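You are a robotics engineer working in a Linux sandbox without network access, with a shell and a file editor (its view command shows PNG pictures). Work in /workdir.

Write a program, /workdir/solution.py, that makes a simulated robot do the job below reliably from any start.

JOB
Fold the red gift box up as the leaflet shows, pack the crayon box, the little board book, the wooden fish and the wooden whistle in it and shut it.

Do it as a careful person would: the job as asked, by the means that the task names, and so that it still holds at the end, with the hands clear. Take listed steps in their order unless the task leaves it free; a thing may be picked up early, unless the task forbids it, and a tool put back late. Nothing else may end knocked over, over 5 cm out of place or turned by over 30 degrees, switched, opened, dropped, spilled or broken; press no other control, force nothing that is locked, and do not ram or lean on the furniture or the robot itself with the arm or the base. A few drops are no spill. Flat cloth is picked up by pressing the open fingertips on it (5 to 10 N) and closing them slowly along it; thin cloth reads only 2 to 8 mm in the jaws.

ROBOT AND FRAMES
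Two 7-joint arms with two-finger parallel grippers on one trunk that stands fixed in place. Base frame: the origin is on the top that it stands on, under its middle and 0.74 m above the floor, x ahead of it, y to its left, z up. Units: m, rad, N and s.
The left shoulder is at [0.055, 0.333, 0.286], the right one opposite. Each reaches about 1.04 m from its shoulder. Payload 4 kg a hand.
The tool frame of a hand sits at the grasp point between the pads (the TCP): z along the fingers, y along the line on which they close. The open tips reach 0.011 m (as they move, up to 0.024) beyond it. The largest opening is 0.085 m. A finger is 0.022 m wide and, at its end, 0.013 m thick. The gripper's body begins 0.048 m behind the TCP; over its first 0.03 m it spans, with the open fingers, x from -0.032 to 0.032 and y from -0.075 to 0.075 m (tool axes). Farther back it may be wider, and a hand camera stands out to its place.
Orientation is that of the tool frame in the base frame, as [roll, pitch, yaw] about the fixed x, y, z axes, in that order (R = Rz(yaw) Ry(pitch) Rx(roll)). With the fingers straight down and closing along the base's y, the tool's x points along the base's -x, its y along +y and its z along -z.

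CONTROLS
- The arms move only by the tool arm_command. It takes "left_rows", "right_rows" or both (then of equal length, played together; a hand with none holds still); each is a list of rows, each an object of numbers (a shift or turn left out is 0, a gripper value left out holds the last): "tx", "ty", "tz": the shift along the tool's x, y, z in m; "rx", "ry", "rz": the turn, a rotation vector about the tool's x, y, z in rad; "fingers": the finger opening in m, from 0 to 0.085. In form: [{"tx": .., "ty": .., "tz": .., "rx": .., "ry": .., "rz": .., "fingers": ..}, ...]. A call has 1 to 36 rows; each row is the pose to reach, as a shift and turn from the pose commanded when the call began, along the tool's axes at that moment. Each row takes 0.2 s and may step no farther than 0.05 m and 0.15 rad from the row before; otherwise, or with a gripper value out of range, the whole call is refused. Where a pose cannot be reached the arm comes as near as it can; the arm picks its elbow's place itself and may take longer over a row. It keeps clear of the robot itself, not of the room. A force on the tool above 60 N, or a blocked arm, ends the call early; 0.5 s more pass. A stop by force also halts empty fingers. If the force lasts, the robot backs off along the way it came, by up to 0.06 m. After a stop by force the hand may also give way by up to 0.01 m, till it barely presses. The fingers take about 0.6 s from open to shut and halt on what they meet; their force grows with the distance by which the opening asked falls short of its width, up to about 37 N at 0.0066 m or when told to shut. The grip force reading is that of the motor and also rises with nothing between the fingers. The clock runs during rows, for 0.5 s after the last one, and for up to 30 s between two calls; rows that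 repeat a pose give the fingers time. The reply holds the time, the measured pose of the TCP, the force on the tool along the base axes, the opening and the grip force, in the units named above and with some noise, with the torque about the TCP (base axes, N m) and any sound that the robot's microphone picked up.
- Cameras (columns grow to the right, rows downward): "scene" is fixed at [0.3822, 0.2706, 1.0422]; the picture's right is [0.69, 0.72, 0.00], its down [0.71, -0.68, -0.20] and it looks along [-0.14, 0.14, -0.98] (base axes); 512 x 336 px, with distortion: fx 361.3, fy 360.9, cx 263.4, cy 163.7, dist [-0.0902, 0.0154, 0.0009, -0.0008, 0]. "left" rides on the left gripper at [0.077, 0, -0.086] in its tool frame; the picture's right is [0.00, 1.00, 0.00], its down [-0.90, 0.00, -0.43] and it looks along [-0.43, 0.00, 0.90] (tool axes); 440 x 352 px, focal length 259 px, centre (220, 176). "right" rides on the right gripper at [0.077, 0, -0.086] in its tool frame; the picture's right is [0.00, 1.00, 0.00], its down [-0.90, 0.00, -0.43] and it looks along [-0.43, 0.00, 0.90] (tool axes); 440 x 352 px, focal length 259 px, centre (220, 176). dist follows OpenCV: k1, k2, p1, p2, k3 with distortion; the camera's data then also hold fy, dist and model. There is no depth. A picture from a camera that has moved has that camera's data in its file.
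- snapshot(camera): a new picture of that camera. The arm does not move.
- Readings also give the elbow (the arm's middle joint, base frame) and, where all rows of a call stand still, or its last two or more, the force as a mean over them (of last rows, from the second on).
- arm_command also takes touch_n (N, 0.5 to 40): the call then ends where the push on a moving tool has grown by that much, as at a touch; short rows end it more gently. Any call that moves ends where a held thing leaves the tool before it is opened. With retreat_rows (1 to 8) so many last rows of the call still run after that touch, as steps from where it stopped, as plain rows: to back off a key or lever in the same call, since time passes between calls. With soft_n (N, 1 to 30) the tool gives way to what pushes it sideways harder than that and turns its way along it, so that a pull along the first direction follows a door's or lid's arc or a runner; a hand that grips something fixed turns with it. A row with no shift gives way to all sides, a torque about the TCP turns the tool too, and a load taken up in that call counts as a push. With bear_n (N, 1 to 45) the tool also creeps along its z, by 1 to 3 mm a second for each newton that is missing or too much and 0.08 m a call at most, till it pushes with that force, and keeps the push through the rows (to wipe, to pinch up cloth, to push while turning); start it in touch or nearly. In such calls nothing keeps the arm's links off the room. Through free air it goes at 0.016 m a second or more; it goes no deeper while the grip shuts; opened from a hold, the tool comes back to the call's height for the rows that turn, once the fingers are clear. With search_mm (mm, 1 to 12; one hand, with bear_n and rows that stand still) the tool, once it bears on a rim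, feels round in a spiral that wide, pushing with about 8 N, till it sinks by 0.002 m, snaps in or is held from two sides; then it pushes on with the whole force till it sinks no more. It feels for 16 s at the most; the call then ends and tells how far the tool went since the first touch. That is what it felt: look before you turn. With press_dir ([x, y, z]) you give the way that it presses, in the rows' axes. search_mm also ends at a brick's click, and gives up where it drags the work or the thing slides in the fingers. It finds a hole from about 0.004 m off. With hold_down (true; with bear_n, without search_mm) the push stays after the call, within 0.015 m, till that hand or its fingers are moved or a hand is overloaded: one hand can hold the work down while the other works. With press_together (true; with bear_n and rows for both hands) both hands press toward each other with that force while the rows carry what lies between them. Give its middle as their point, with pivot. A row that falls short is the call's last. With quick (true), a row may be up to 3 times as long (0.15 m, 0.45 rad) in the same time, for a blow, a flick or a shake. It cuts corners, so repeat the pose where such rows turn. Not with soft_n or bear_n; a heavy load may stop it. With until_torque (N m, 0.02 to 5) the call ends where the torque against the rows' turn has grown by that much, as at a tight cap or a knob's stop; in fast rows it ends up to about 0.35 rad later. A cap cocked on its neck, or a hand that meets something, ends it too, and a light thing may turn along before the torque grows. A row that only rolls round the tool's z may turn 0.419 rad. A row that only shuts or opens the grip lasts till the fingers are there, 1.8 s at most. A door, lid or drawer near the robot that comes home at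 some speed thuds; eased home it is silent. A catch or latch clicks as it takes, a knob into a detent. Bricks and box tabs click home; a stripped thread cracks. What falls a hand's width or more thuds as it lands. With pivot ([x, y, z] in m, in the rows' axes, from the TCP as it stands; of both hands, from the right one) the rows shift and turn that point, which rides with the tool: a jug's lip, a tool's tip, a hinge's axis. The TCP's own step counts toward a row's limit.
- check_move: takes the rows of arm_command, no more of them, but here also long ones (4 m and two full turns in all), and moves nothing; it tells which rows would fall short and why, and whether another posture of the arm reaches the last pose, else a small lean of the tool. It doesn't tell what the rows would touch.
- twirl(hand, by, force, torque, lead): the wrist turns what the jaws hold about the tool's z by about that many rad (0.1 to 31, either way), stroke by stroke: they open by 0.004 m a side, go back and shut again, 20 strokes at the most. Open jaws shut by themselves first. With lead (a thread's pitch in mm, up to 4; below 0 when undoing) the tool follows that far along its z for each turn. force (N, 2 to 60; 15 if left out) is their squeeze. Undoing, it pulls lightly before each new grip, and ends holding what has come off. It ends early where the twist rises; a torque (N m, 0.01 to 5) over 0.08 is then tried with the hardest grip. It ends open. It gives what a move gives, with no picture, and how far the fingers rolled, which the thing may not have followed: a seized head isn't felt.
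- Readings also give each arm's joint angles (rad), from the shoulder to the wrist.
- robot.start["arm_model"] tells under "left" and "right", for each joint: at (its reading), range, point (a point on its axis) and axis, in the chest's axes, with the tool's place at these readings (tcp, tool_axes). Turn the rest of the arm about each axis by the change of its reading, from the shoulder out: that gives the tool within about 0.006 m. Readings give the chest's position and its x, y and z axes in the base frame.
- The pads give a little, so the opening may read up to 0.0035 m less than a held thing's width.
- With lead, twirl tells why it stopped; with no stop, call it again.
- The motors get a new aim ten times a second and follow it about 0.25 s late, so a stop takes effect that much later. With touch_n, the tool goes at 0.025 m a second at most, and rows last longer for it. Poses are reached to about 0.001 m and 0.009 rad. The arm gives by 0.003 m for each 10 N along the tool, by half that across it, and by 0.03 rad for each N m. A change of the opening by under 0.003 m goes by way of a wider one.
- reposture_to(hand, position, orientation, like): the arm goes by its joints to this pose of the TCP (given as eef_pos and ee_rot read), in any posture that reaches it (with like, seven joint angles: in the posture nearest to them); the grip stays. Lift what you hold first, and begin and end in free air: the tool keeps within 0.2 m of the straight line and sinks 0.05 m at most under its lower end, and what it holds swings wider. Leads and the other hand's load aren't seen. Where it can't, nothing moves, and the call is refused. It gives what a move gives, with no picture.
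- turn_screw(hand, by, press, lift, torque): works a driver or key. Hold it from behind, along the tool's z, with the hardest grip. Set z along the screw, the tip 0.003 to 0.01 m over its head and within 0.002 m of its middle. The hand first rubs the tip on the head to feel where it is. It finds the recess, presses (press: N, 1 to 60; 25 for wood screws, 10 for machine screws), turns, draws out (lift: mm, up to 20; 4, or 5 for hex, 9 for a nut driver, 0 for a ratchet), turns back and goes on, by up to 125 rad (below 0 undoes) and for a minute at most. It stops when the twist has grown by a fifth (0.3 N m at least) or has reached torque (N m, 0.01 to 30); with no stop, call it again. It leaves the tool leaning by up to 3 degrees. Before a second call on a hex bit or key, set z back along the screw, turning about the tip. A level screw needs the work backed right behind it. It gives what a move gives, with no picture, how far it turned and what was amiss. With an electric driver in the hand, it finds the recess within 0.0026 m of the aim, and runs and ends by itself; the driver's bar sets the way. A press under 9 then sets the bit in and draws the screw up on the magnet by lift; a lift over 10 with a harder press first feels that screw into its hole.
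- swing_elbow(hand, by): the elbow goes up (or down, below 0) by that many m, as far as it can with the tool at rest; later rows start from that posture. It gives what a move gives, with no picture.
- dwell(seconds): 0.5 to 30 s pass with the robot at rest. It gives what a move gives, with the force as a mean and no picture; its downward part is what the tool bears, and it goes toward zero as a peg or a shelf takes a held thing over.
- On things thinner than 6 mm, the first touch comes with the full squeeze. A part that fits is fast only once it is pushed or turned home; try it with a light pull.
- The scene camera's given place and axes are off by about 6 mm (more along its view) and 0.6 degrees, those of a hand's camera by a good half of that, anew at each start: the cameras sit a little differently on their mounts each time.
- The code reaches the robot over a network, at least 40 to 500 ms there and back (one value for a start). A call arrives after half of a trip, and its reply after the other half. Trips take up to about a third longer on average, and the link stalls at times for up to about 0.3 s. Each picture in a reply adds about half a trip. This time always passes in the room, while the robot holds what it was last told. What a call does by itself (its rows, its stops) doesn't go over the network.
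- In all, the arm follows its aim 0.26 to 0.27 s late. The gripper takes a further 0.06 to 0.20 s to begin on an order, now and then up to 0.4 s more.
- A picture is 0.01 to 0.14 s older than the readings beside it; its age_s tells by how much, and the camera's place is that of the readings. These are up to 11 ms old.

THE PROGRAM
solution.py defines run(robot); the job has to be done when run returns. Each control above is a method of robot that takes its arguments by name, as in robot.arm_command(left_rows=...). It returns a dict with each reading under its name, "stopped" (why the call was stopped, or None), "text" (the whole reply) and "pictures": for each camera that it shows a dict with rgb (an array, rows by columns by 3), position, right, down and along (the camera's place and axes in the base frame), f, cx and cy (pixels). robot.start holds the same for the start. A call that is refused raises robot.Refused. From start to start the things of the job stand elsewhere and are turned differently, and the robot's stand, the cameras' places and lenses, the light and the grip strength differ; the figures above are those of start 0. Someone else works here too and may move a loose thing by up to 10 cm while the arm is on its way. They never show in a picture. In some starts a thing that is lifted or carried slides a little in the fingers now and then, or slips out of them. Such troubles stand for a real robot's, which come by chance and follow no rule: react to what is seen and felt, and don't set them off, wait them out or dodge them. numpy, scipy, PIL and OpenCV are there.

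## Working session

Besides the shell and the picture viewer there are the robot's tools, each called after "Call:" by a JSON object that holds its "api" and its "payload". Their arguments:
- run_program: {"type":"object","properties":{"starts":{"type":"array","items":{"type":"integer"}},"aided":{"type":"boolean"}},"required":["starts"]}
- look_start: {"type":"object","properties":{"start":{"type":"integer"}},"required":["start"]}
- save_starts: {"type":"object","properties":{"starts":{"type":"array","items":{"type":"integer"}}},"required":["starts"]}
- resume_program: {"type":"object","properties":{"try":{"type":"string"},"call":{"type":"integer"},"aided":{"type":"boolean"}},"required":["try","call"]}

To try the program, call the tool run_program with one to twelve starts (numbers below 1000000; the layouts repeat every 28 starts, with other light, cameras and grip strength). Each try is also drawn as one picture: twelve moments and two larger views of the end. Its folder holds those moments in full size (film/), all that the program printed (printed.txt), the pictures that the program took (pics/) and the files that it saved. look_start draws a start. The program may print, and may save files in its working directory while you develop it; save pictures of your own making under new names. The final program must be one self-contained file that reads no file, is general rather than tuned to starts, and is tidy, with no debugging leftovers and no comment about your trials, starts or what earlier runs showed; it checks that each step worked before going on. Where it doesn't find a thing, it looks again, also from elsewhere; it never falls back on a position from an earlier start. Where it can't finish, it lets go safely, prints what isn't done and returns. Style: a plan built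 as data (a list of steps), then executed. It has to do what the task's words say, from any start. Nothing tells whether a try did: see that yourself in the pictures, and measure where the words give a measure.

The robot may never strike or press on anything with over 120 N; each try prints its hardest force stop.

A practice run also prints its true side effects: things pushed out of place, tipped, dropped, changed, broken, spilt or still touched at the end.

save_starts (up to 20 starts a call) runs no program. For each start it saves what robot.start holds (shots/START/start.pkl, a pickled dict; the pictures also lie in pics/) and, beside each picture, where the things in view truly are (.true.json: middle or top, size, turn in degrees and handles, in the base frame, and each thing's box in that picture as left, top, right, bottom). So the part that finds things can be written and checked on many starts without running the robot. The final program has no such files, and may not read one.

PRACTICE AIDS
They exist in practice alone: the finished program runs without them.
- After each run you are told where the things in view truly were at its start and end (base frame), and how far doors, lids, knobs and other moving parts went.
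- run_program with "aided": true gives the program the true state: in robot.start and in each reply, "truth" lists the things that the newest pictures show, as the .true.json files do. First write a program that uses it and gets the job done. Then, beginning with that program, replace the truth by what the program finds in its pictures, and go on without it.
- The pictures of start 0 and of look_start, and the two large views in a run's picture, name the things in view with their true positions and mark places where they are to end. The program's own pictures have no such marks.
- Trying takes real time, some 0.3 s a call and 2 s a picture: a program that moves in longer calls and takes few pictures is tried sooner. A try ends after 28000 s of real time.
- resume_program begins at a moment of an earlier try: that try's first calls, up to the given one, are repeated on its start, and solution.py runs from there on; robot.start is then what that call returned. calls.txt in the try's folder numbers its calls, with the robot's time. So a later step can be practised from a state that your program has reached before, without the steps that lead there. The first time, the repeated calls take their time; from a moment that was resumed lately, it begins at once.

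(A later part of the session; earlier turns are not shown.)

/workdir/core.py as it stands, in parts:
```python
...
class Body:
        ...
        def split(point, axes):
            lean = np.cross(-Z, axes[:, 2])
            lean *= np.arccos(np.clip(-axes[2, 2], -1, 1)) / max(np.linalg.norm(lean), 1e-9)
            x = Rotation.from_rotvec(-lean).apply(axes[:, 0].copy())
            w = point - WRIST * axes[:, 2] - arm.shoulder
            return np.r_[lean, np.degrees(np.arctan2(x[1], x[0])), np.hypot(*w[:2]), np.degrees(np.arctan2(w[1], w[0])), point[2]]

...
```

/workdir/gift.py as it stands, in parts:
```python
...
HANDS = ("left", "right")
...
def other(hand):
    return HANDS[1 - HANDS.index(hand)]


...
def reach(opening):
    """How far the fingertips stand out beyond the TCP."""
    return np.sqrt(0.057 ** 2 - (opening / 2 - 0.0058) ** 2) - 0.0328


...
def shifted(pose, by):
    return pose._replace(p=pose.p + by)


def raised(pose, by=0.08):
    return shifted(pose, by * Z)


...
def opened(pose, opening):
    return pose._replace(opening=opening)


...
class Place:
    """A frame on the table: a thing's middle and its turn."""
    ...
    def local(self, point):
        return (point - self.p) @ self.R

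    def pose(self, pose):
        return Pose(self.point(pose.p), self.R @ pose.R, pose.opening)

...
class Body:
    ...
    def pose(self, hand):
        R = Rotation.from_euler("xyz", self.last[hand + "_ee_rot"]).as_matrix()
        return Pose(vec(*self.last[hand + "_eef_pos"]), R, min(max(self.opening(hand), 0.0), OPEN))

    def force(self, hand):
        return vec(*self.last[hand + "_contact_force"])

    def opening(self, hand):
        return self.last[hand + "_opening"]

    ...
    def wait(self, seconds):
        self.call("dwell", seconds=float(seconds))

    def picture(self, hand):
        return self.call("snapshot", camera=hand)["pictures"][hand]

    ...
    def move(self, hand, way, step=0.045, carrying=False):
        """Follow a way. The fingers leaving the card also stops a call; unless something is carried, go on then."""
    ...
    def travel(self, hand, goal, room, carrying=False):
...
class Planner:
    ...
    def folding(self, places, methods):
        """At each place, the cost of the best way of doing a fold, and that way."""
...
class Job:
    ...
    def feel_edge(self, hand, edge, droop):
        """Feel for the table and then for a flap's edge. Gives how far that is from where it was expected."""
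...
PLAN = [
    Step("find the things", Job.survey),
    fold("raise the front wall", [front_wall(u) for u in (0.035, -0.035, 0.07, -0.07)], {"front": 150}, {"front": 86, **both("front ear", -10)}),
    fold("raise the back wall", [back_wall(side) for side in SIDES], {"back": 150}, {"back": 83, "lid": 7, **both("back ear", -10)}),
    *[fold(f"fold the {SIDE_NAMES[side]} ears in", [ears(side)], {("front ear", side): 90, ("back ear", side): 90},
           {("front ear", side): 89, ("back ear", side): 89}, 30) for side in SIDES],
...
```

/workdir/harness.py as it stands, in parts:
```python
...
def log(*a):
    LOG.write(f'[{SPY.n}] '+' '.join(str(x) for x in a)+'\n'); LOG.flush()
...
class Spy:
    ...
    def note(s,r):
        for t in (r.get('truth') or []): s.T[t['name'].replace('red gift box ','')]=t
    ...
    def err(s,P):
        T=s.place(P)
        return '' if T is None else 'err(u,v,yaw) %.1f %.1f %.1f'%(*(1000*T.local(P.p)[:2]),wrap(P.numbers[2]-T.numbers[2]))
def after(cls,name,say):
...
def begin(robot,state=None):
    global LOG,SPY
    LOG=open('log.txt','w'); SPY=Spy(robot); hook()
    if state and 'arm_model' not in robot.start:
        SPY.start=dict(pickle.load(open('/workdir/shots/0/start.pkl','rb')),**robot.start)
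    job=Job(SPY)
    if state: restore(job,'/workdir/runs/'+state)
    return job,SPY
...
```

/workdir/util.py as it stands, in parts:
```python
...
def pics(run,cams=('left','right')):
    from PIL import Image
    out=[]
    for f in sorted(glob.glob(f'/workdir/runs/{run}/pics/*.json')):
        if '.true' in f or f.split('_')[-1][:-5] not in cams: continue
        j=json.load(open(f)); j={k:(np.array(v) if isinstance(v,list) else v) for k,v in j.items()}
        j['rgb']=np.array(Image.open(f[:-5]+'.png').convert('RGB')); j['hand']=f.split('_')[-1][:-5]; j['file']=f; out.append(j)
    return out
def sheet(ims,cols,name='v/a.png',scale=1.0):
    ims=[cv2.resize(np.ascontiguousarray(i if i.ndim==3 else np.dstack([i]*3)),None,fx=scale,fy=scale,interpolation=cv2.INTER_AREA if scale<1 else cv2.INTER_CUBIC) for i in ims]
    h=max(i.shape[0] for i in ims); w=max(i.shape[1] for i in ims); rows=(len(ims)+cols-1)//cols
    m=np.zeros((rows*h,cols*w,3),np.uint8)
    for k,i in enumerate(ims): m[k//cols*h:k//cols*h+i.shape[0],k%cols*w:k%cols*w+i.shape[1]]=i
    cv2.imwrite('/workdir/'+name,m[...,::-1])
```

View /workdir/runs/046_start24/film.png

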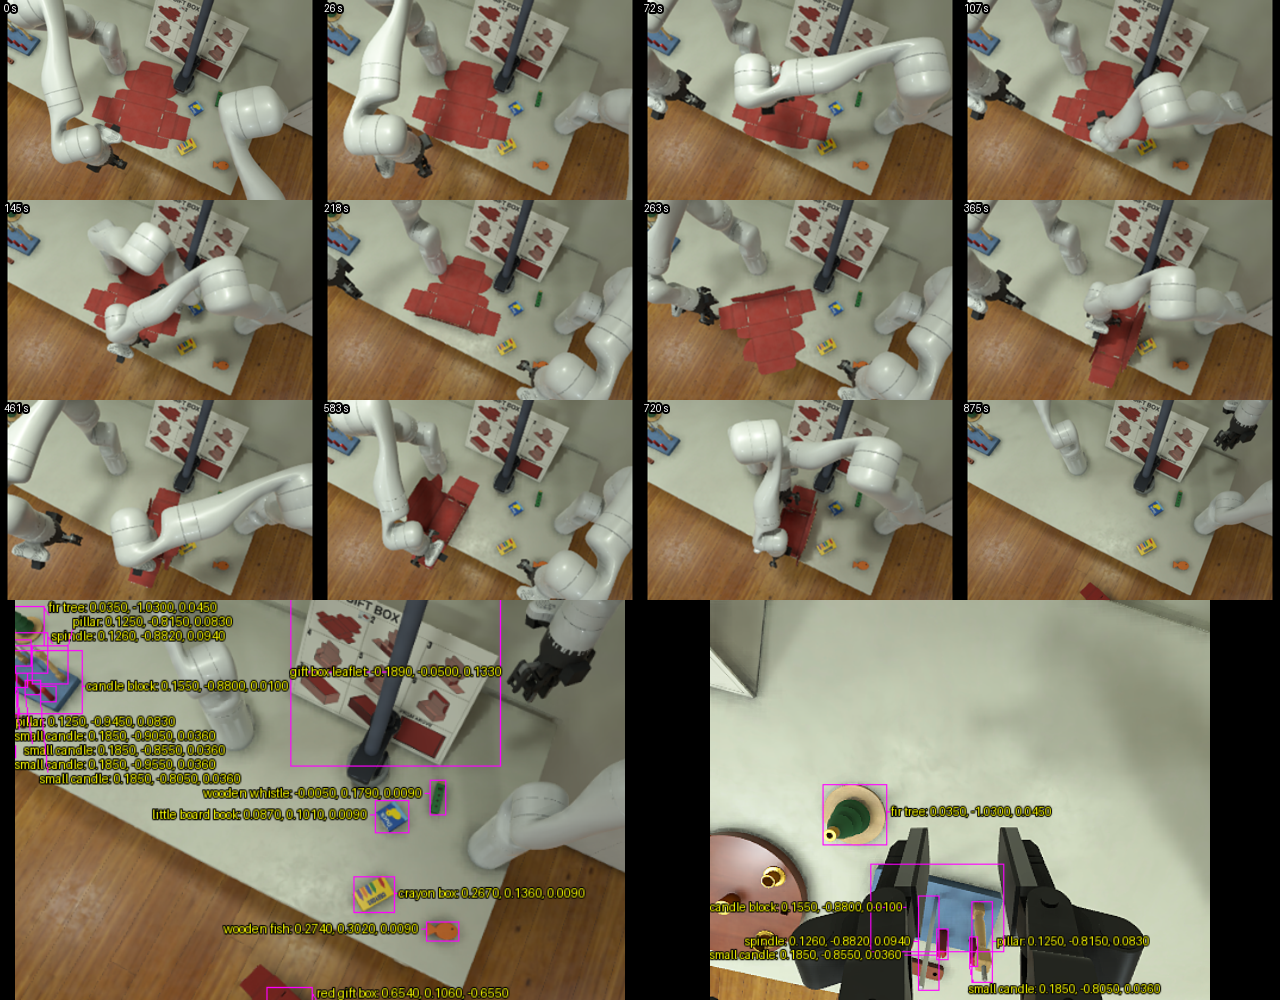

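```bash
cd /workdir && awk 'NR>=95' runs/046_start24/log.txt | sed -n '/^\[205\]/,$p' | cut -c1-200 | head -20; sed -n 205,232p runs/046_start24/calls.txt | tr '\n' ';'; ls runs/046_start24/film; python - <<'E'
from util import *
from PIL import Image
f=sorted(glob.glob('runs/046_start24/film/*'))
P=pics('046_start24'); print(len(P))
sheet([np.array(Image.open(f[10]).convert('RGB'))[:,100:540]]+[P[k]['rgb'] for k in (41,42,43,44,45)],3,'v/a.png',0.9)
E
```

```text
205 684.4 s arm_command;206 685.3 s arm_command;207 689.3 s arm_command;208 690.6 s arm_command;209 692.0 s arm_command;210 692.9 s arm_command;211 695.0 s arm_command;212 699.7 s arm_command;213 703.8 s arm_command;214 707.7 s arm_command;215 709.1 s arm_command;216 712.7 s dwell;217 714.0 s arm_command;218 715.5 s arm_command;219 716.5 s arm_command;220 719.5 s arm_command;221 721.2 s arm_command;222 723.3 s arm_command;223 729.2 s arm_command;224 737.4 s arm_command;225 738.3 s arm_command;226 738.4 s snapshot;227 744.4 s arm_command;228 744.5 s snapshot;229 754.1 s arm_command;230 754.2 s snapshot;231 757.8 s arm_command;232 758.0 s snapshot;00_0s.png
01_26s.png
02_72s.png
03_107s.png
04_145s.png
05_218s.png
06_263s.png
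07_365s.png
08_461s.png
09_583s.png
10_720s.png
11_875s.png
67
```

View /workdir/v/a.png

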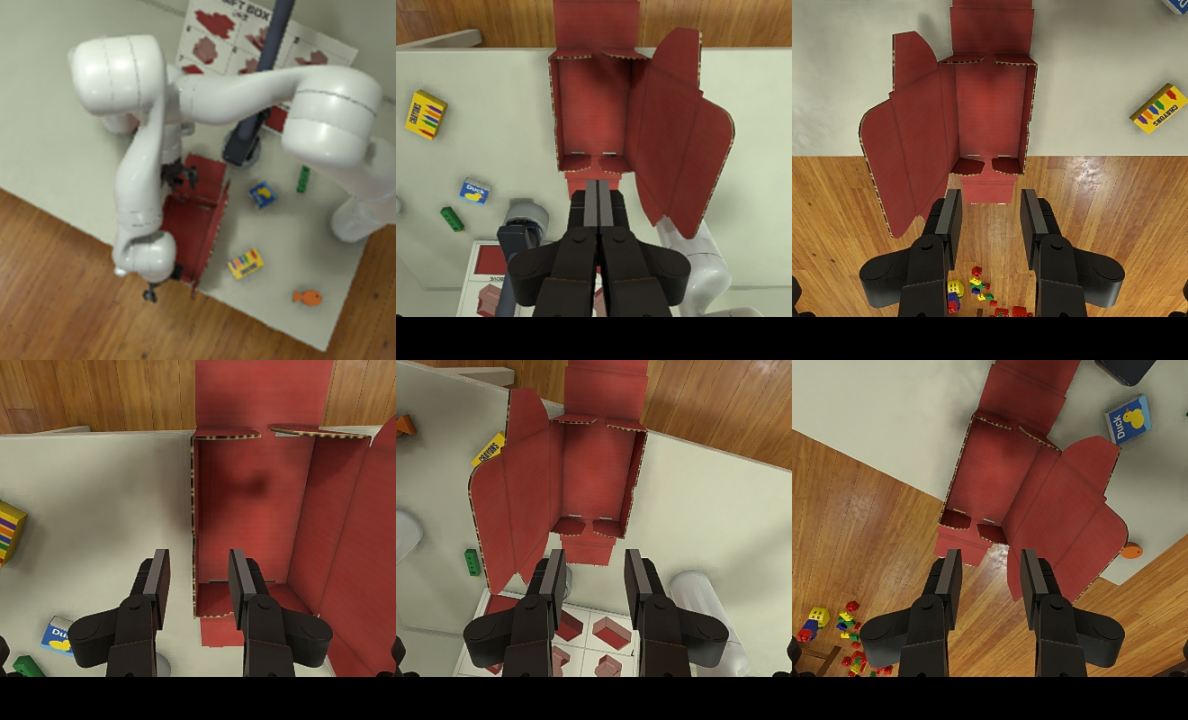

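```bash
cd /workdir && sed -n '/^\[205\]/,$p' runs/046_start24/log.txt | cut -c1-200 | head -16; python - <<'E'
from util import *
P=pics('046_start24'); print([p['file'][-14:] for p in P[45:52]])
sheet([P[k]['rgb'] for k in (46,47,48)],3,'v/a.png',0.9)
E
```

```text
[205]   nip left 0.0028 (0.0s)
[211]   feel_edge [-0.7651 -0.1521 -3.7   ] (0.0s)
[218] PRINT Could not roll the right wall over its ears and lock it: the wall's tabs did not click home
[223]    SOUND heard: thud
[228]       fit q=0.07 mis=53823 [ 0.2806 -0.0319 12.7767] f=87 rfe=91 lfe=89 b=80 l=4 rbe=89 lbe=89 ro=112 rt=83 ri=97
[228]       fit q=0.12 mis=34576 [   0.1467   -0.0534 -176.8694] f=86 rfe=89 lfe=89 b=87 l=9 rbe=89 lbe=89 ro=90 rt=83 ri=97
[228]       fit q=0.10 mis=57759 [ 0.2691 -0.0386  8.0588] f=86 rfe=88 lfe=89 b=77 l=3 rbe=89 lbe=89 ro=99 rt=41 ri=48
[228]       fit q=0.13 mis=35385 [   0.1467   -0.0495 -177.2291] f=86 rfe=89 lfe=89 b=86 l=9 rbe=89 lbe=89 ro=45 rt=41 ri=48
[228]       fit q=0.04 mis=55903 [ 0.2844 -0.0154 16.5729] f=86 rfe=89 lfe=89 b=84 l=7 rbe=89 lbe=89
[228]       fit q=0.12 mis=34984 [   0.1466   -0.0524 -177.199 ] f=86 rfe=89 lfe=89 b=87 l=9 rbe=89 lbe=89
[238] PRINT Looking at the table: no free way for the right hand
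[238] PRINT Looking at the table: no free way for the right hand
[238] PRINT Looking at the table: no free way for the left hand
[247] PRINT Could not roll the right wall over its ears and lock it: the box was not found
[251]       fit q=0.06 mis=54037 [ 0.2806 -0.0342 13.1729] f=87 rfe=90 lfe=89 b=80 l=4 rbe=89 lbe=89 ro=112 rt=83 ri=97
[251]       fit q=0.03 mis=21704 [ 0.1567 -0.1699 54.9649] f=86 rfe=89 lfe=89 b=84 l=7 rbe=89 lbe=89 ro=90 rt=83 ri=97
['/237_left.json', '/239_left.json', '/265_left.json', '/267_left.json', '/269_left.json', '/272_left.json', '/275_left.json']
```

View /workdir/v/a.png

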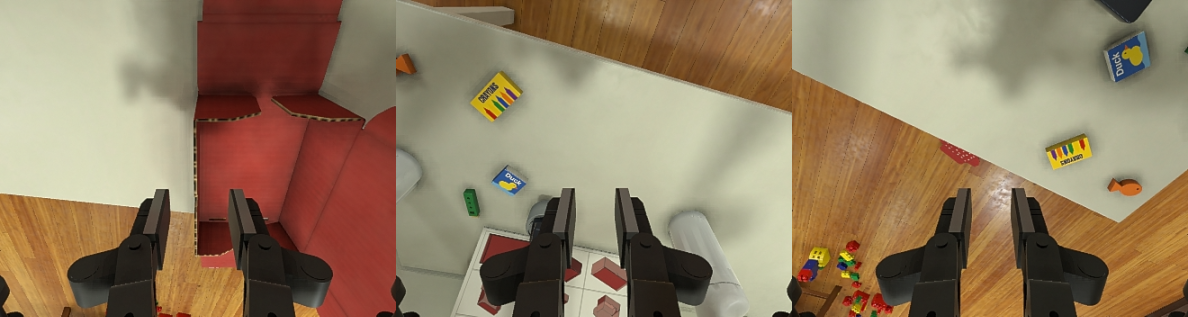

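```bash
cd /workdir && cat >> harness.py <<'E'
def verbose(job,names=None):
    b=job.body; f=b.play
    def play(hand,poses,**o):
        r=f(hand,poses,**o); P=job.eyes.place; p=b.pose(hand); tip=P.local(p.p+p.R[:,2]*reach(p.opening))
        now=' '.join(w for w in SPY.now().split() if names is None or w.split('=')[0] in names)
        t=SPY.T.get('red gift box')
        log('    ',hand[0],'tip',np.round(1000*tip,1),'o %.1f'%(1000*b.opening(hand)),'F',np.round(b.force(hand)@P.R,0),'Fo',np.round(b.force(other(hand))@P.R,0),now,SPY.err(P),t and t['tilt']); return r
    b.play=play
E
cat > solution.py <<'E'
import sys; sys.path.insert(0,'/workdir')
from harness import *
def run(robot):
    job,spy=begin(robot,'046_start24/state_4.pkl'); spy.n=205
    e=job.eyes; e.place=P=Place(0.2763,-0.0351,8.7756); e.note(); b=job.body
    b.aim={h:b.pose(h) for h in HANDS}; b.aim['left']=opened(b.aim['left'],0.0)
    f=job.planner.folding(P.numbers[None],PLAN[5].methods)[1][0]; print(f.worker)
    b.move('left',[opened(raised(P.pose(f.hold.way[1]),-0.002),0.0)])
    verbose(job,('row','rwt','riw','bw','fw','rbe','rfe'))
    w='right'; st=f.strokes[0]; b.travel(w,P.pose(st[0].way[0]),job.room); off=np.zeros(3)
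    for k,m in enumerate(st):
        way=[shifted(p,off*(1,1,np.clip(1.7-p.p[2]/0.035,0,1))) for p in P.way(m.way)]
        if k==2: b.move(w,way[:9],m.amount); b.picture(w); way=way[9:]
        if m.verb=='edge': off=job.feel_edge(w,way[0],m.amount)
        elif m.verb=='stay': b.wait(m.amount)
        else:
            for p in way: b.move(w,[p],m.amount)
        if k in (2,3,4,6): b.picture(w)
    b.picture(w)
E
```

```text
(no output)
```

Call:
{"api": "resume_program", "payload": {"try": "046_start24", "call": 205, "aided": true}}

```text
start 24: the program ran to its end; ended at 731 s after 40 calls; force stops 0; side effects: gift box front is still touched; picture: runs/047_start24/film.png
truly, at the start (base frame, m): red gift box middle [0.237, -0.106, 0.002], turned 101.0 degrees; crayon box middle [0.267, 0.136, 0.009], turned -35.0 degrees; red gift box inside top [0.234, -0.107, 0.003], turned 101.0 degrees; little board book middle [0.087, 0.101, 0.009], turned -121.0 degrees; wooden fish middle [0.274, 0.302, 0.009], turned 110.0 degrees; wooden whistle middle [-0.005, 0.179, 0.009], turned -171.0 degrees; red gift box front wall middle [0.324, -0.089, 0.002], turned to 0.0 degrees (shut 90.0, open 0.0); red gift box left front ear middle [0.347, -0.207, 0.002], turned to -0.0 degrees (shut 90.0, open 0.0); red gift box right front ear middle [0.299, 0.03, 0.002], turned to -0.0 degrees (shut 90.0, open 0.0); red gift box left outer wall middle [0.263, -0.231, 0.002], turned to -0.0 degrees (shut 90.0, open 0.0); red gift box left wall top middle [0.269, -0.264, 0.002], turned to 0.0 degrees (shut 90.0, open 0.0); red gift box right outer wall middle [0.212, 0.02, 0.002], turned to -0.0 degrees (shut 90.0, open 0.0); red gift box left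 inner wall middle [0.276, -0.295, 0.002], turned to 0.0 degrees (shut 90.0, open 0.0); red gift box right wall top middle [0.206, 0.052, 0.002], turned to -0.0 degrees (shut 90.0, open 0.0); red gift box back wall middle [0.151, -0.123, 0.002], turned to -0.0 degrees (shut 90.0, open 0.0); red gift box right inner wall middle [0.199, 0.083, 0.002], turned to 0.0 degrees (shut 90.0, open 0.0)
truly, at the end (base frame, m): red gift box middle [0.277, -0.036, 0.002], turned 9.0 degrees; crayon box middle [0.267, 0.136, 0.009], turned -35.0 degrees; red gift box inside top [0.276, -0.032, 0.003], turned 9.0 degrees; wooden fish middle [0.274, 0.302, 0.009], turned 110.0 degrees; wooden whistle middle [-0.005, 0.179, 0.009], turned -171.0 degrees; red gift box right inner wall middle [0.383, -0.019, 0.064], turned to 70.5 degrees (shut 90.0, open 0.0); red gift box front wall middle [0.286, -0.094, 0.031], turned to 90.3 degrees (shut 90.0, open 0.0); red gift box right wall top middle [0.41, -0.015, 0.052], turned to 38.7 degrees (shut 90.0, open 0.0); red gift box right lid wing middle [0.373, 0.056, 0.118], turned to 0.2 degrees (shut 90.0, open 0.0); red gift box right front ear middle [0.376, -0.054, 0.03], turned to 89.5 degrees (shut 90.0, open 0.0); red gift box left outer wall middle [0.15, -0.056, 0.002], turned to 0.7 degrees (shut 90.0, open 0.0); red gift box right outer wall middle [0.392, -0.018, 0.025], turned to 51.9 degrees (shut 90.0, open 0.0); red gift box left back ear middle [0.175, -0.014, 0.033], turned to 84.7 degrees (shut 90.0, open 0.0); red gift box left wall top middle [0.118, -0.061, 0.002], turned to -0.0 degrees (shut 90.0, open 0.0); red gift box lid middle [0.265, 0.039, 0.117], turned to -0.2 degrees (shut 90.0, open 0.0); red gift box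 back wall middle [0.267, 0.026, 0.031], turned to 81.9 degrees (shut 90.0, open 0.0)
truly, parts that move: red gift box front wall turns from 90 (shut) to 0 (open) degrees: 0 at the start, 0 to 143.6 on the way, 90.3 at the end; red gift box left front ear turns from 90 (shut) to 0 (open) degrees: -0 at the start, -20.4 to 145.4 on the way, 86.1 at the end; red gift box right front ear turns from 90 (shut) to 0 (open) degrees: -0 at the start, -20.4 to 151.3 on the way, 89.5 at the end; red gift box left outer wall turns from 90 (shut) to 0 (open) degrees: -0 at the start, -0 to 0.7 on the way, 0.7 at the end; red gift box left wall top turns from 90 (shut) to 0 (open) degrees: 0 at the start, 0 to 0 on the way, -0 at the end; red gift box right outer wall turns from 90 (shut) to 0 (open) degrees: -0 at the start, -0.6 to 90.5 on the way, 51.9 at the end; red gift box left inner wall turns from 90 (shut) to 0 (open) degrees: 0 at the start, 0 to 0 on the way, -0 at the end; red gift box right wall top turns from 90 (shut) to 0 (open) degrees: -0 at the start, -0.6 to 70.9 on the way, 38.7 at the end
right
```

```bash
cd /workdir && cut -c1-190 runs/047_start24/log.txt | sed 's/  */ /g; s/err(u,v,yaw)/e/' | sed -n 6,50p; tail -n 22 runs/032_start24/printed.txt | cut -c1-150; python - <<'E'
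from util import *
P=pics('047_start24'); print([p['file'][-14:] for p in P[-7:]])
sheet([p['rgb'] for p in P[-6:]],3,'v/a.png',0.9)
E
```

```text
[212] r tip [241.2 0.5 -3.6] o 0.0 F [-0. 0. 0.] Fo [-1. -2. 5.] fw=90 rfe=90 bw=75 rbe=85 e -0.6 1.0 -0.2 0
[213] r tip [232.4 -0.3 -4.4] o 0.0 F [ 1. 1. -0.] Fo [-1. 0. 0.] fw=90 rfe=90 bw=75 rbe=85 e -0.6 1.0 -0.2 0
[213] feel_edge [ 0.1577 0.0352 -3.7 ] (0.0s)
[214] r tip [142.8 -1.3 90.8] o 0.0 F [ 1. 0. -0.] Fo [-1. -1. -0.] fw=90 rfe=90 row=66 rwt=7 bw=75 riw=6 rbe=85 e 0.4 0.8 -0.2 0
[216] r tip [125.8 0.4 93.8] o 0.0 F [ 1. -1. 1.] Fo [-2. 0. 1.] fw=90 rfe=90 row=76 rwt=6 bw=75 riw=6 rbe=85 e 0.4 0.8 -0.2 0
[217] r tip [102.8 -0.7 103.3] o 0.0 F [ 1. 1. -0.] Fo [-1. 0. 1.] fw=90 rfe=90 row=90 rwt=5 bw=75 riw=5 rbe=90 e 0.4 0.8 -0.2 0
[218] r tip [ 90.4 1.5 103.3] o 0.0 F [ 2. 0. -1.] Fo [-1. 0. 1.] fw=90 rfe=90 row=90 rwt=13 bw=75 riw=11 rbe=91 e 0.4 0.8 -0.2 0
[219] r tip [ 79.4 -0.5 101.1] o 0.0 F [3. 1. 1.] Fo [-2. -0. -1.] fw=90 rfe=90 row=90 rwt=25 bw=75 riw=13 rbe=92 e 0.4 0.8 -0.2 0
[220] r tip [68.8 0.3 93.8] o 0.0 F [2. 0. 1.] Fo [-2. -0. 0.] fw=90 rfe=90 row=90 rwt=40 bw=75 riw=12 rbe=94 e -0.6 1.0 -0.2 0
[221] r tip [60.7 0.5 83.7] o 0.0 F [1. 0. 1.] Fo [-2. 0. -0.] fw=90 rfe=90 row=90 rwt=54 bw=75 riw=12 rbe=96 e -0.6 1.0 -0.2 0
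[222] r tip [53.4 -0.1 71.2] o 0.0 F [ 2. -0. 1.] Fo [-1. 0. 0.] fw=90 rfe=90 row=90 rwt=66 bw=75 riw=16 rbe=100 e -0.6 1.0 -0.2 0
[224] r tip [ 58.2 -15.5 68.2] o 0.0 F [-0. -1. 2.] Fo [ 1. -0. 0.] fw=90 rfe=90 row=90 rwt=68 bw=75 riw=17 rbe=99 e -0.6 1.0 -0.2 0
[225] r tip [ 66.7 -15.1 67.5] o 17.2 F [-1. -1. 2.] Fo [-0. 1. -0.] fw=90 rfe=90 row=89 rwt=68 bw=75 riw=18 rbe=98 e -0.6 1.0 -0.2 0
[226] r tip [ 75.2 -15.1 67.6] o 33.9 F [ 0. -1. 2.] Fo [-1. 0. -1.] fw=90 rfe=90 row=88 rwt=70 bw=75 riw=17 rbe=96 e -0.6 1.0 -0.2 0
[227] r tip [ 83.2 -15.1 67.9] o 50.5 F [ 0. -1. 1.] Fo [-1. 0. -0.] fw=90 rfe=90 row=88 rwt=71 bw=75 riw=16 rbe=96 e -0.6 1.0 -0.2 0
[228] r tip [ 83.1 -15. 56.3] o 50.5 F [-0. 0. 3.] Fo [ 1. -0. 0.] fw=90 rfe=90 row=89 rwt=64 bw=75 riw=39 rbe=97 e -0.6 1.0 -0.2 0
[230] r tip [ 79.8 -14.5 47.1] o 42.4 F [ 0. -0. 3.] Fo [ 0. -0. 1.] fw=90 rfe=90 row=90 rwt=60 bw=75 riw=57 rbe=96 e -0.6 1.0 -0.2 0
[231] r tip [ 79.9 -14.1 34.8] o 40.8 F [ 1. -1. 2.] Fo [ 0. -1. -0.] fw=90 rfe=90 row=90 rwt=58 bw=78 riw=73 rbe=94 e -0.6 1.0 -0.2 0
[232] r tip [ 82.5 -15.4 20.3] o 37.5 F [-1. 0. 3.] Fo [ 0. -0. 0.] fw=90 rfe=90 row=89 rwt=54 bw=79 riw=92 rbe=91 e -0.6 1.0 -0.2 0
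[233] STOP stopped in row 3 (right hand): the held thing left the tool; the commanded pose is now the measured one
[233] r tip [ 85.4 -15.4 13.5] o 31.6 F [-1. -0. 1.] Fo [ 1. -0. -0.] fw=90 rfe=90 row=89 rwt=52 bw=79 riw=103 rbe=89 e -0.6 1.0 -0.2 0
[234] r tip [ 85.9 -15.1 13.1] o 31.1 F [ 0. -1. 2.] Fo [ 0. -0. -0.] fw=90 rfe=90 row=89 rwt=52 bw=80 riw=104 rbe=89 e -0.6 1.0 -0.2 0
[235] r tip [ 88. -14.3 9.5] o 24.2 F [ 1. -0. 4.] Fo [-1. 1. 0.] fw=90 rfe=90 row=89 rwt=53 bw=80 riw=110 rbe=89 e -0.6 1.0 -0.2 0
[236] r tip [ 94.6 -14.3 9.3] o 10.3 F [3. 1. 1.] Fo [-2. 1. -0.] fw=90 rfe=90 row=90 rwt=57 bw=81 riw=122 rbe=90 e 0.4 0.8 -0.2 0
[238] r tip [ 95.2 -14.1 8.3] o 9.2 F [ 0. -1. 2.] Fo [-1. -0. 1.] fw=90 rfe=90 row=90 rwt=57 bw=81 riw=123 rbe=90 e 0.4 0.8 -0.2 0
[241] r tip [ 95.3 -14.2 8.2] o 9.2 F [0. 0. 1.] Fo [-1. -0. 1.] fw=90 rfe=90 row=90 rwt=60 bw=82 riw=120 rbe=90 e -0.6 1.0 -0.2 0
[242] r tip [ 95.3 -14.2 6.2] o 9.2 F [-3. 0. 14.] Fo [0. 1. 0.] fw=90 rfe=90 row=90 rwt=61 bw=82 riw=119 rbe=90 e -0.6 1.0 -0.2 0
[243] r tip [ 94.6 -15.6 9.2] o 30.1 F [-0. -0. -1.] Fo [ 1. -1. 0.] fw=90 rfe=90 row=89 rwt=58 bw=82 riw=109 rbe=89 e -1.5 1.2 -0.2 0
[244] r tip [ 95.6 -14.4 100.4] o 30.1 F [-0. -1. -0.] Fo [-1. -0. -0.] fw=90 rfe=90 row=52 rwt=39 bw=82 riw=70 rbe=85 e -0.6 1.0 -0.2 0
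[1] a o=0.0502 g=2 F[-1.5  1.2  4.7] | rwt=85 riw=20 row=84 fw=90 liw=96 rbe=92 lwt=84 low=90 l=6 | 0.313 -0.162 90.0 t0
[2] (0.058, 0.1005, 0.046) o=0.0425 g=0 F[-0.3  1.1  3.7] | rwt=77 riw=39 row=89 rbe=98 fw=90 liw=96 lwt=84 low=90 bw=85 | 0.312 -0.162 90.0 t0
[3] (0.06, 0.1005, 0.034) o=0.0409 g=1 F[ 0.2 -0.2  2.1] | rwt=95 riw=36 row=89 rbe=89 fw=90 liw=96 lwt=84 low=90 bw=85 | 0.312 -0.163 90.0 t0
[4] (0.064, 0.1005, 0.022) o=0.0371 g=0 F[-0.1  0.3  2. ] | riw=50 rwt=97 row=89 rbe=89 fw=90 liw=96 lwt=84 low=90 bw=86 | 0.312 -0.163 90.0 t0
[5] (0.07, 0.1005, 0.014) o=0.0301 g=1 F[-0.4  0.4  2.1] | riw=60 row=89 rwt=97 rbe=89 fw=90 liw=96 lwt=84 low=90 bw=86 | 0.312 -0.163 90.0 t0
[6] (0.077, 0.1, 0.012) o=0.0254 g=8 F[-5.6  0.5  1.5] | riw=65 row=89 rwt=96 rbe=89 fw=90 liw=96 lwt=84 low=90 bw=86 | 0.312 -0.161 90.0 t0
[7] (0.084, 0.1, 0.012) o=0.0180 g=8 F[-4.  -0.5  6.3] | riw=92 row=89 rwt=77 rbe=89 fw=90 liw=96 lwt=84 low=90 bw=86 | 0.313 -0.161 90.0 t0
[8] (0.0945, 0.0955, 0.012) o=0.0091 g=27 F[-3.6 -1.1  5.8] | riw=110 row=90 rwt=70 rbe=90 fw=90 liw=96 lwt=84 low=90 bw=86 | 0.312 -0.162 90.0 t0
[9] w o=0.0091 g=26 F[-3.6  0.1  5.1] | riw=109 row=90 rwt=71 rbe=90 fw=90 liw=96 lwt=84 low=90 bw=86 | 0.312 -0.162 90.0 t0
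[10] light o=0.0097 g=9 F[-3.6 -0.3  5.4] | riw=109 row=90 rwt=71 rbe=90 fw=90 liw=96 lwt=84 low=90 bw=86 | 0.312 -0.162 90.0 t0
SOUND heard: click, click
[11] slid o=0.0097 g=9 F[-1.4  0.8 13. ] | riw=99 row=90 rwt=81 rbe=90 fw=90 liw=96 lwt=84 low=90 bw=86 | 0.312 -0.162 90.0 t0
[12] open o=0.0298 g=0 F[-1.2 -0.2  0.6] | row=90 riw=98 rwt=81 rbe=90 fw=90 liw=96 lwt=84 low=90 bw=86 | 0.312 -0.163 90.0 t0
[13] free F[-0.   0.3 -0.8] | rwt=81 fw=90 liw=96 lwt=84 low=90 riw=98 row=90 rbe=90 l=6 | 0.312 -0.163 90.0 t0
[16] seat F[ 0.8 -0.1  7.7] | rwt=81 riw=98 row=90 fw=90 liw=96 lwt=84 rbe=90 low=90 l=6 | 0.312 -0.163 90.0 t0
[17] seat F[ 3.7  3.4 17.4] | rwt=81 riw=98 row=90 fw=90 liw=96 lwt=84 rbe=90 low=90 l=6 | 0.312 -0.163 90.0 t0
[18] free F[-0.4  0.4 -0.8] | rwt=81 fw=90 liw=96 lwt=84 low=90 riw=98 row=90 rbe=90 l=6 | 0.312 -0.162 90.0 t0
[23] rest | lwt=84 tf=1 low=90 liw=96 l=6 fw=90 | 0.312 -0.163 90.0 t0
['254_right.json', '262_right.json', '268_right.json', '277_right.json', '280_right.json', '285_right.json']
```

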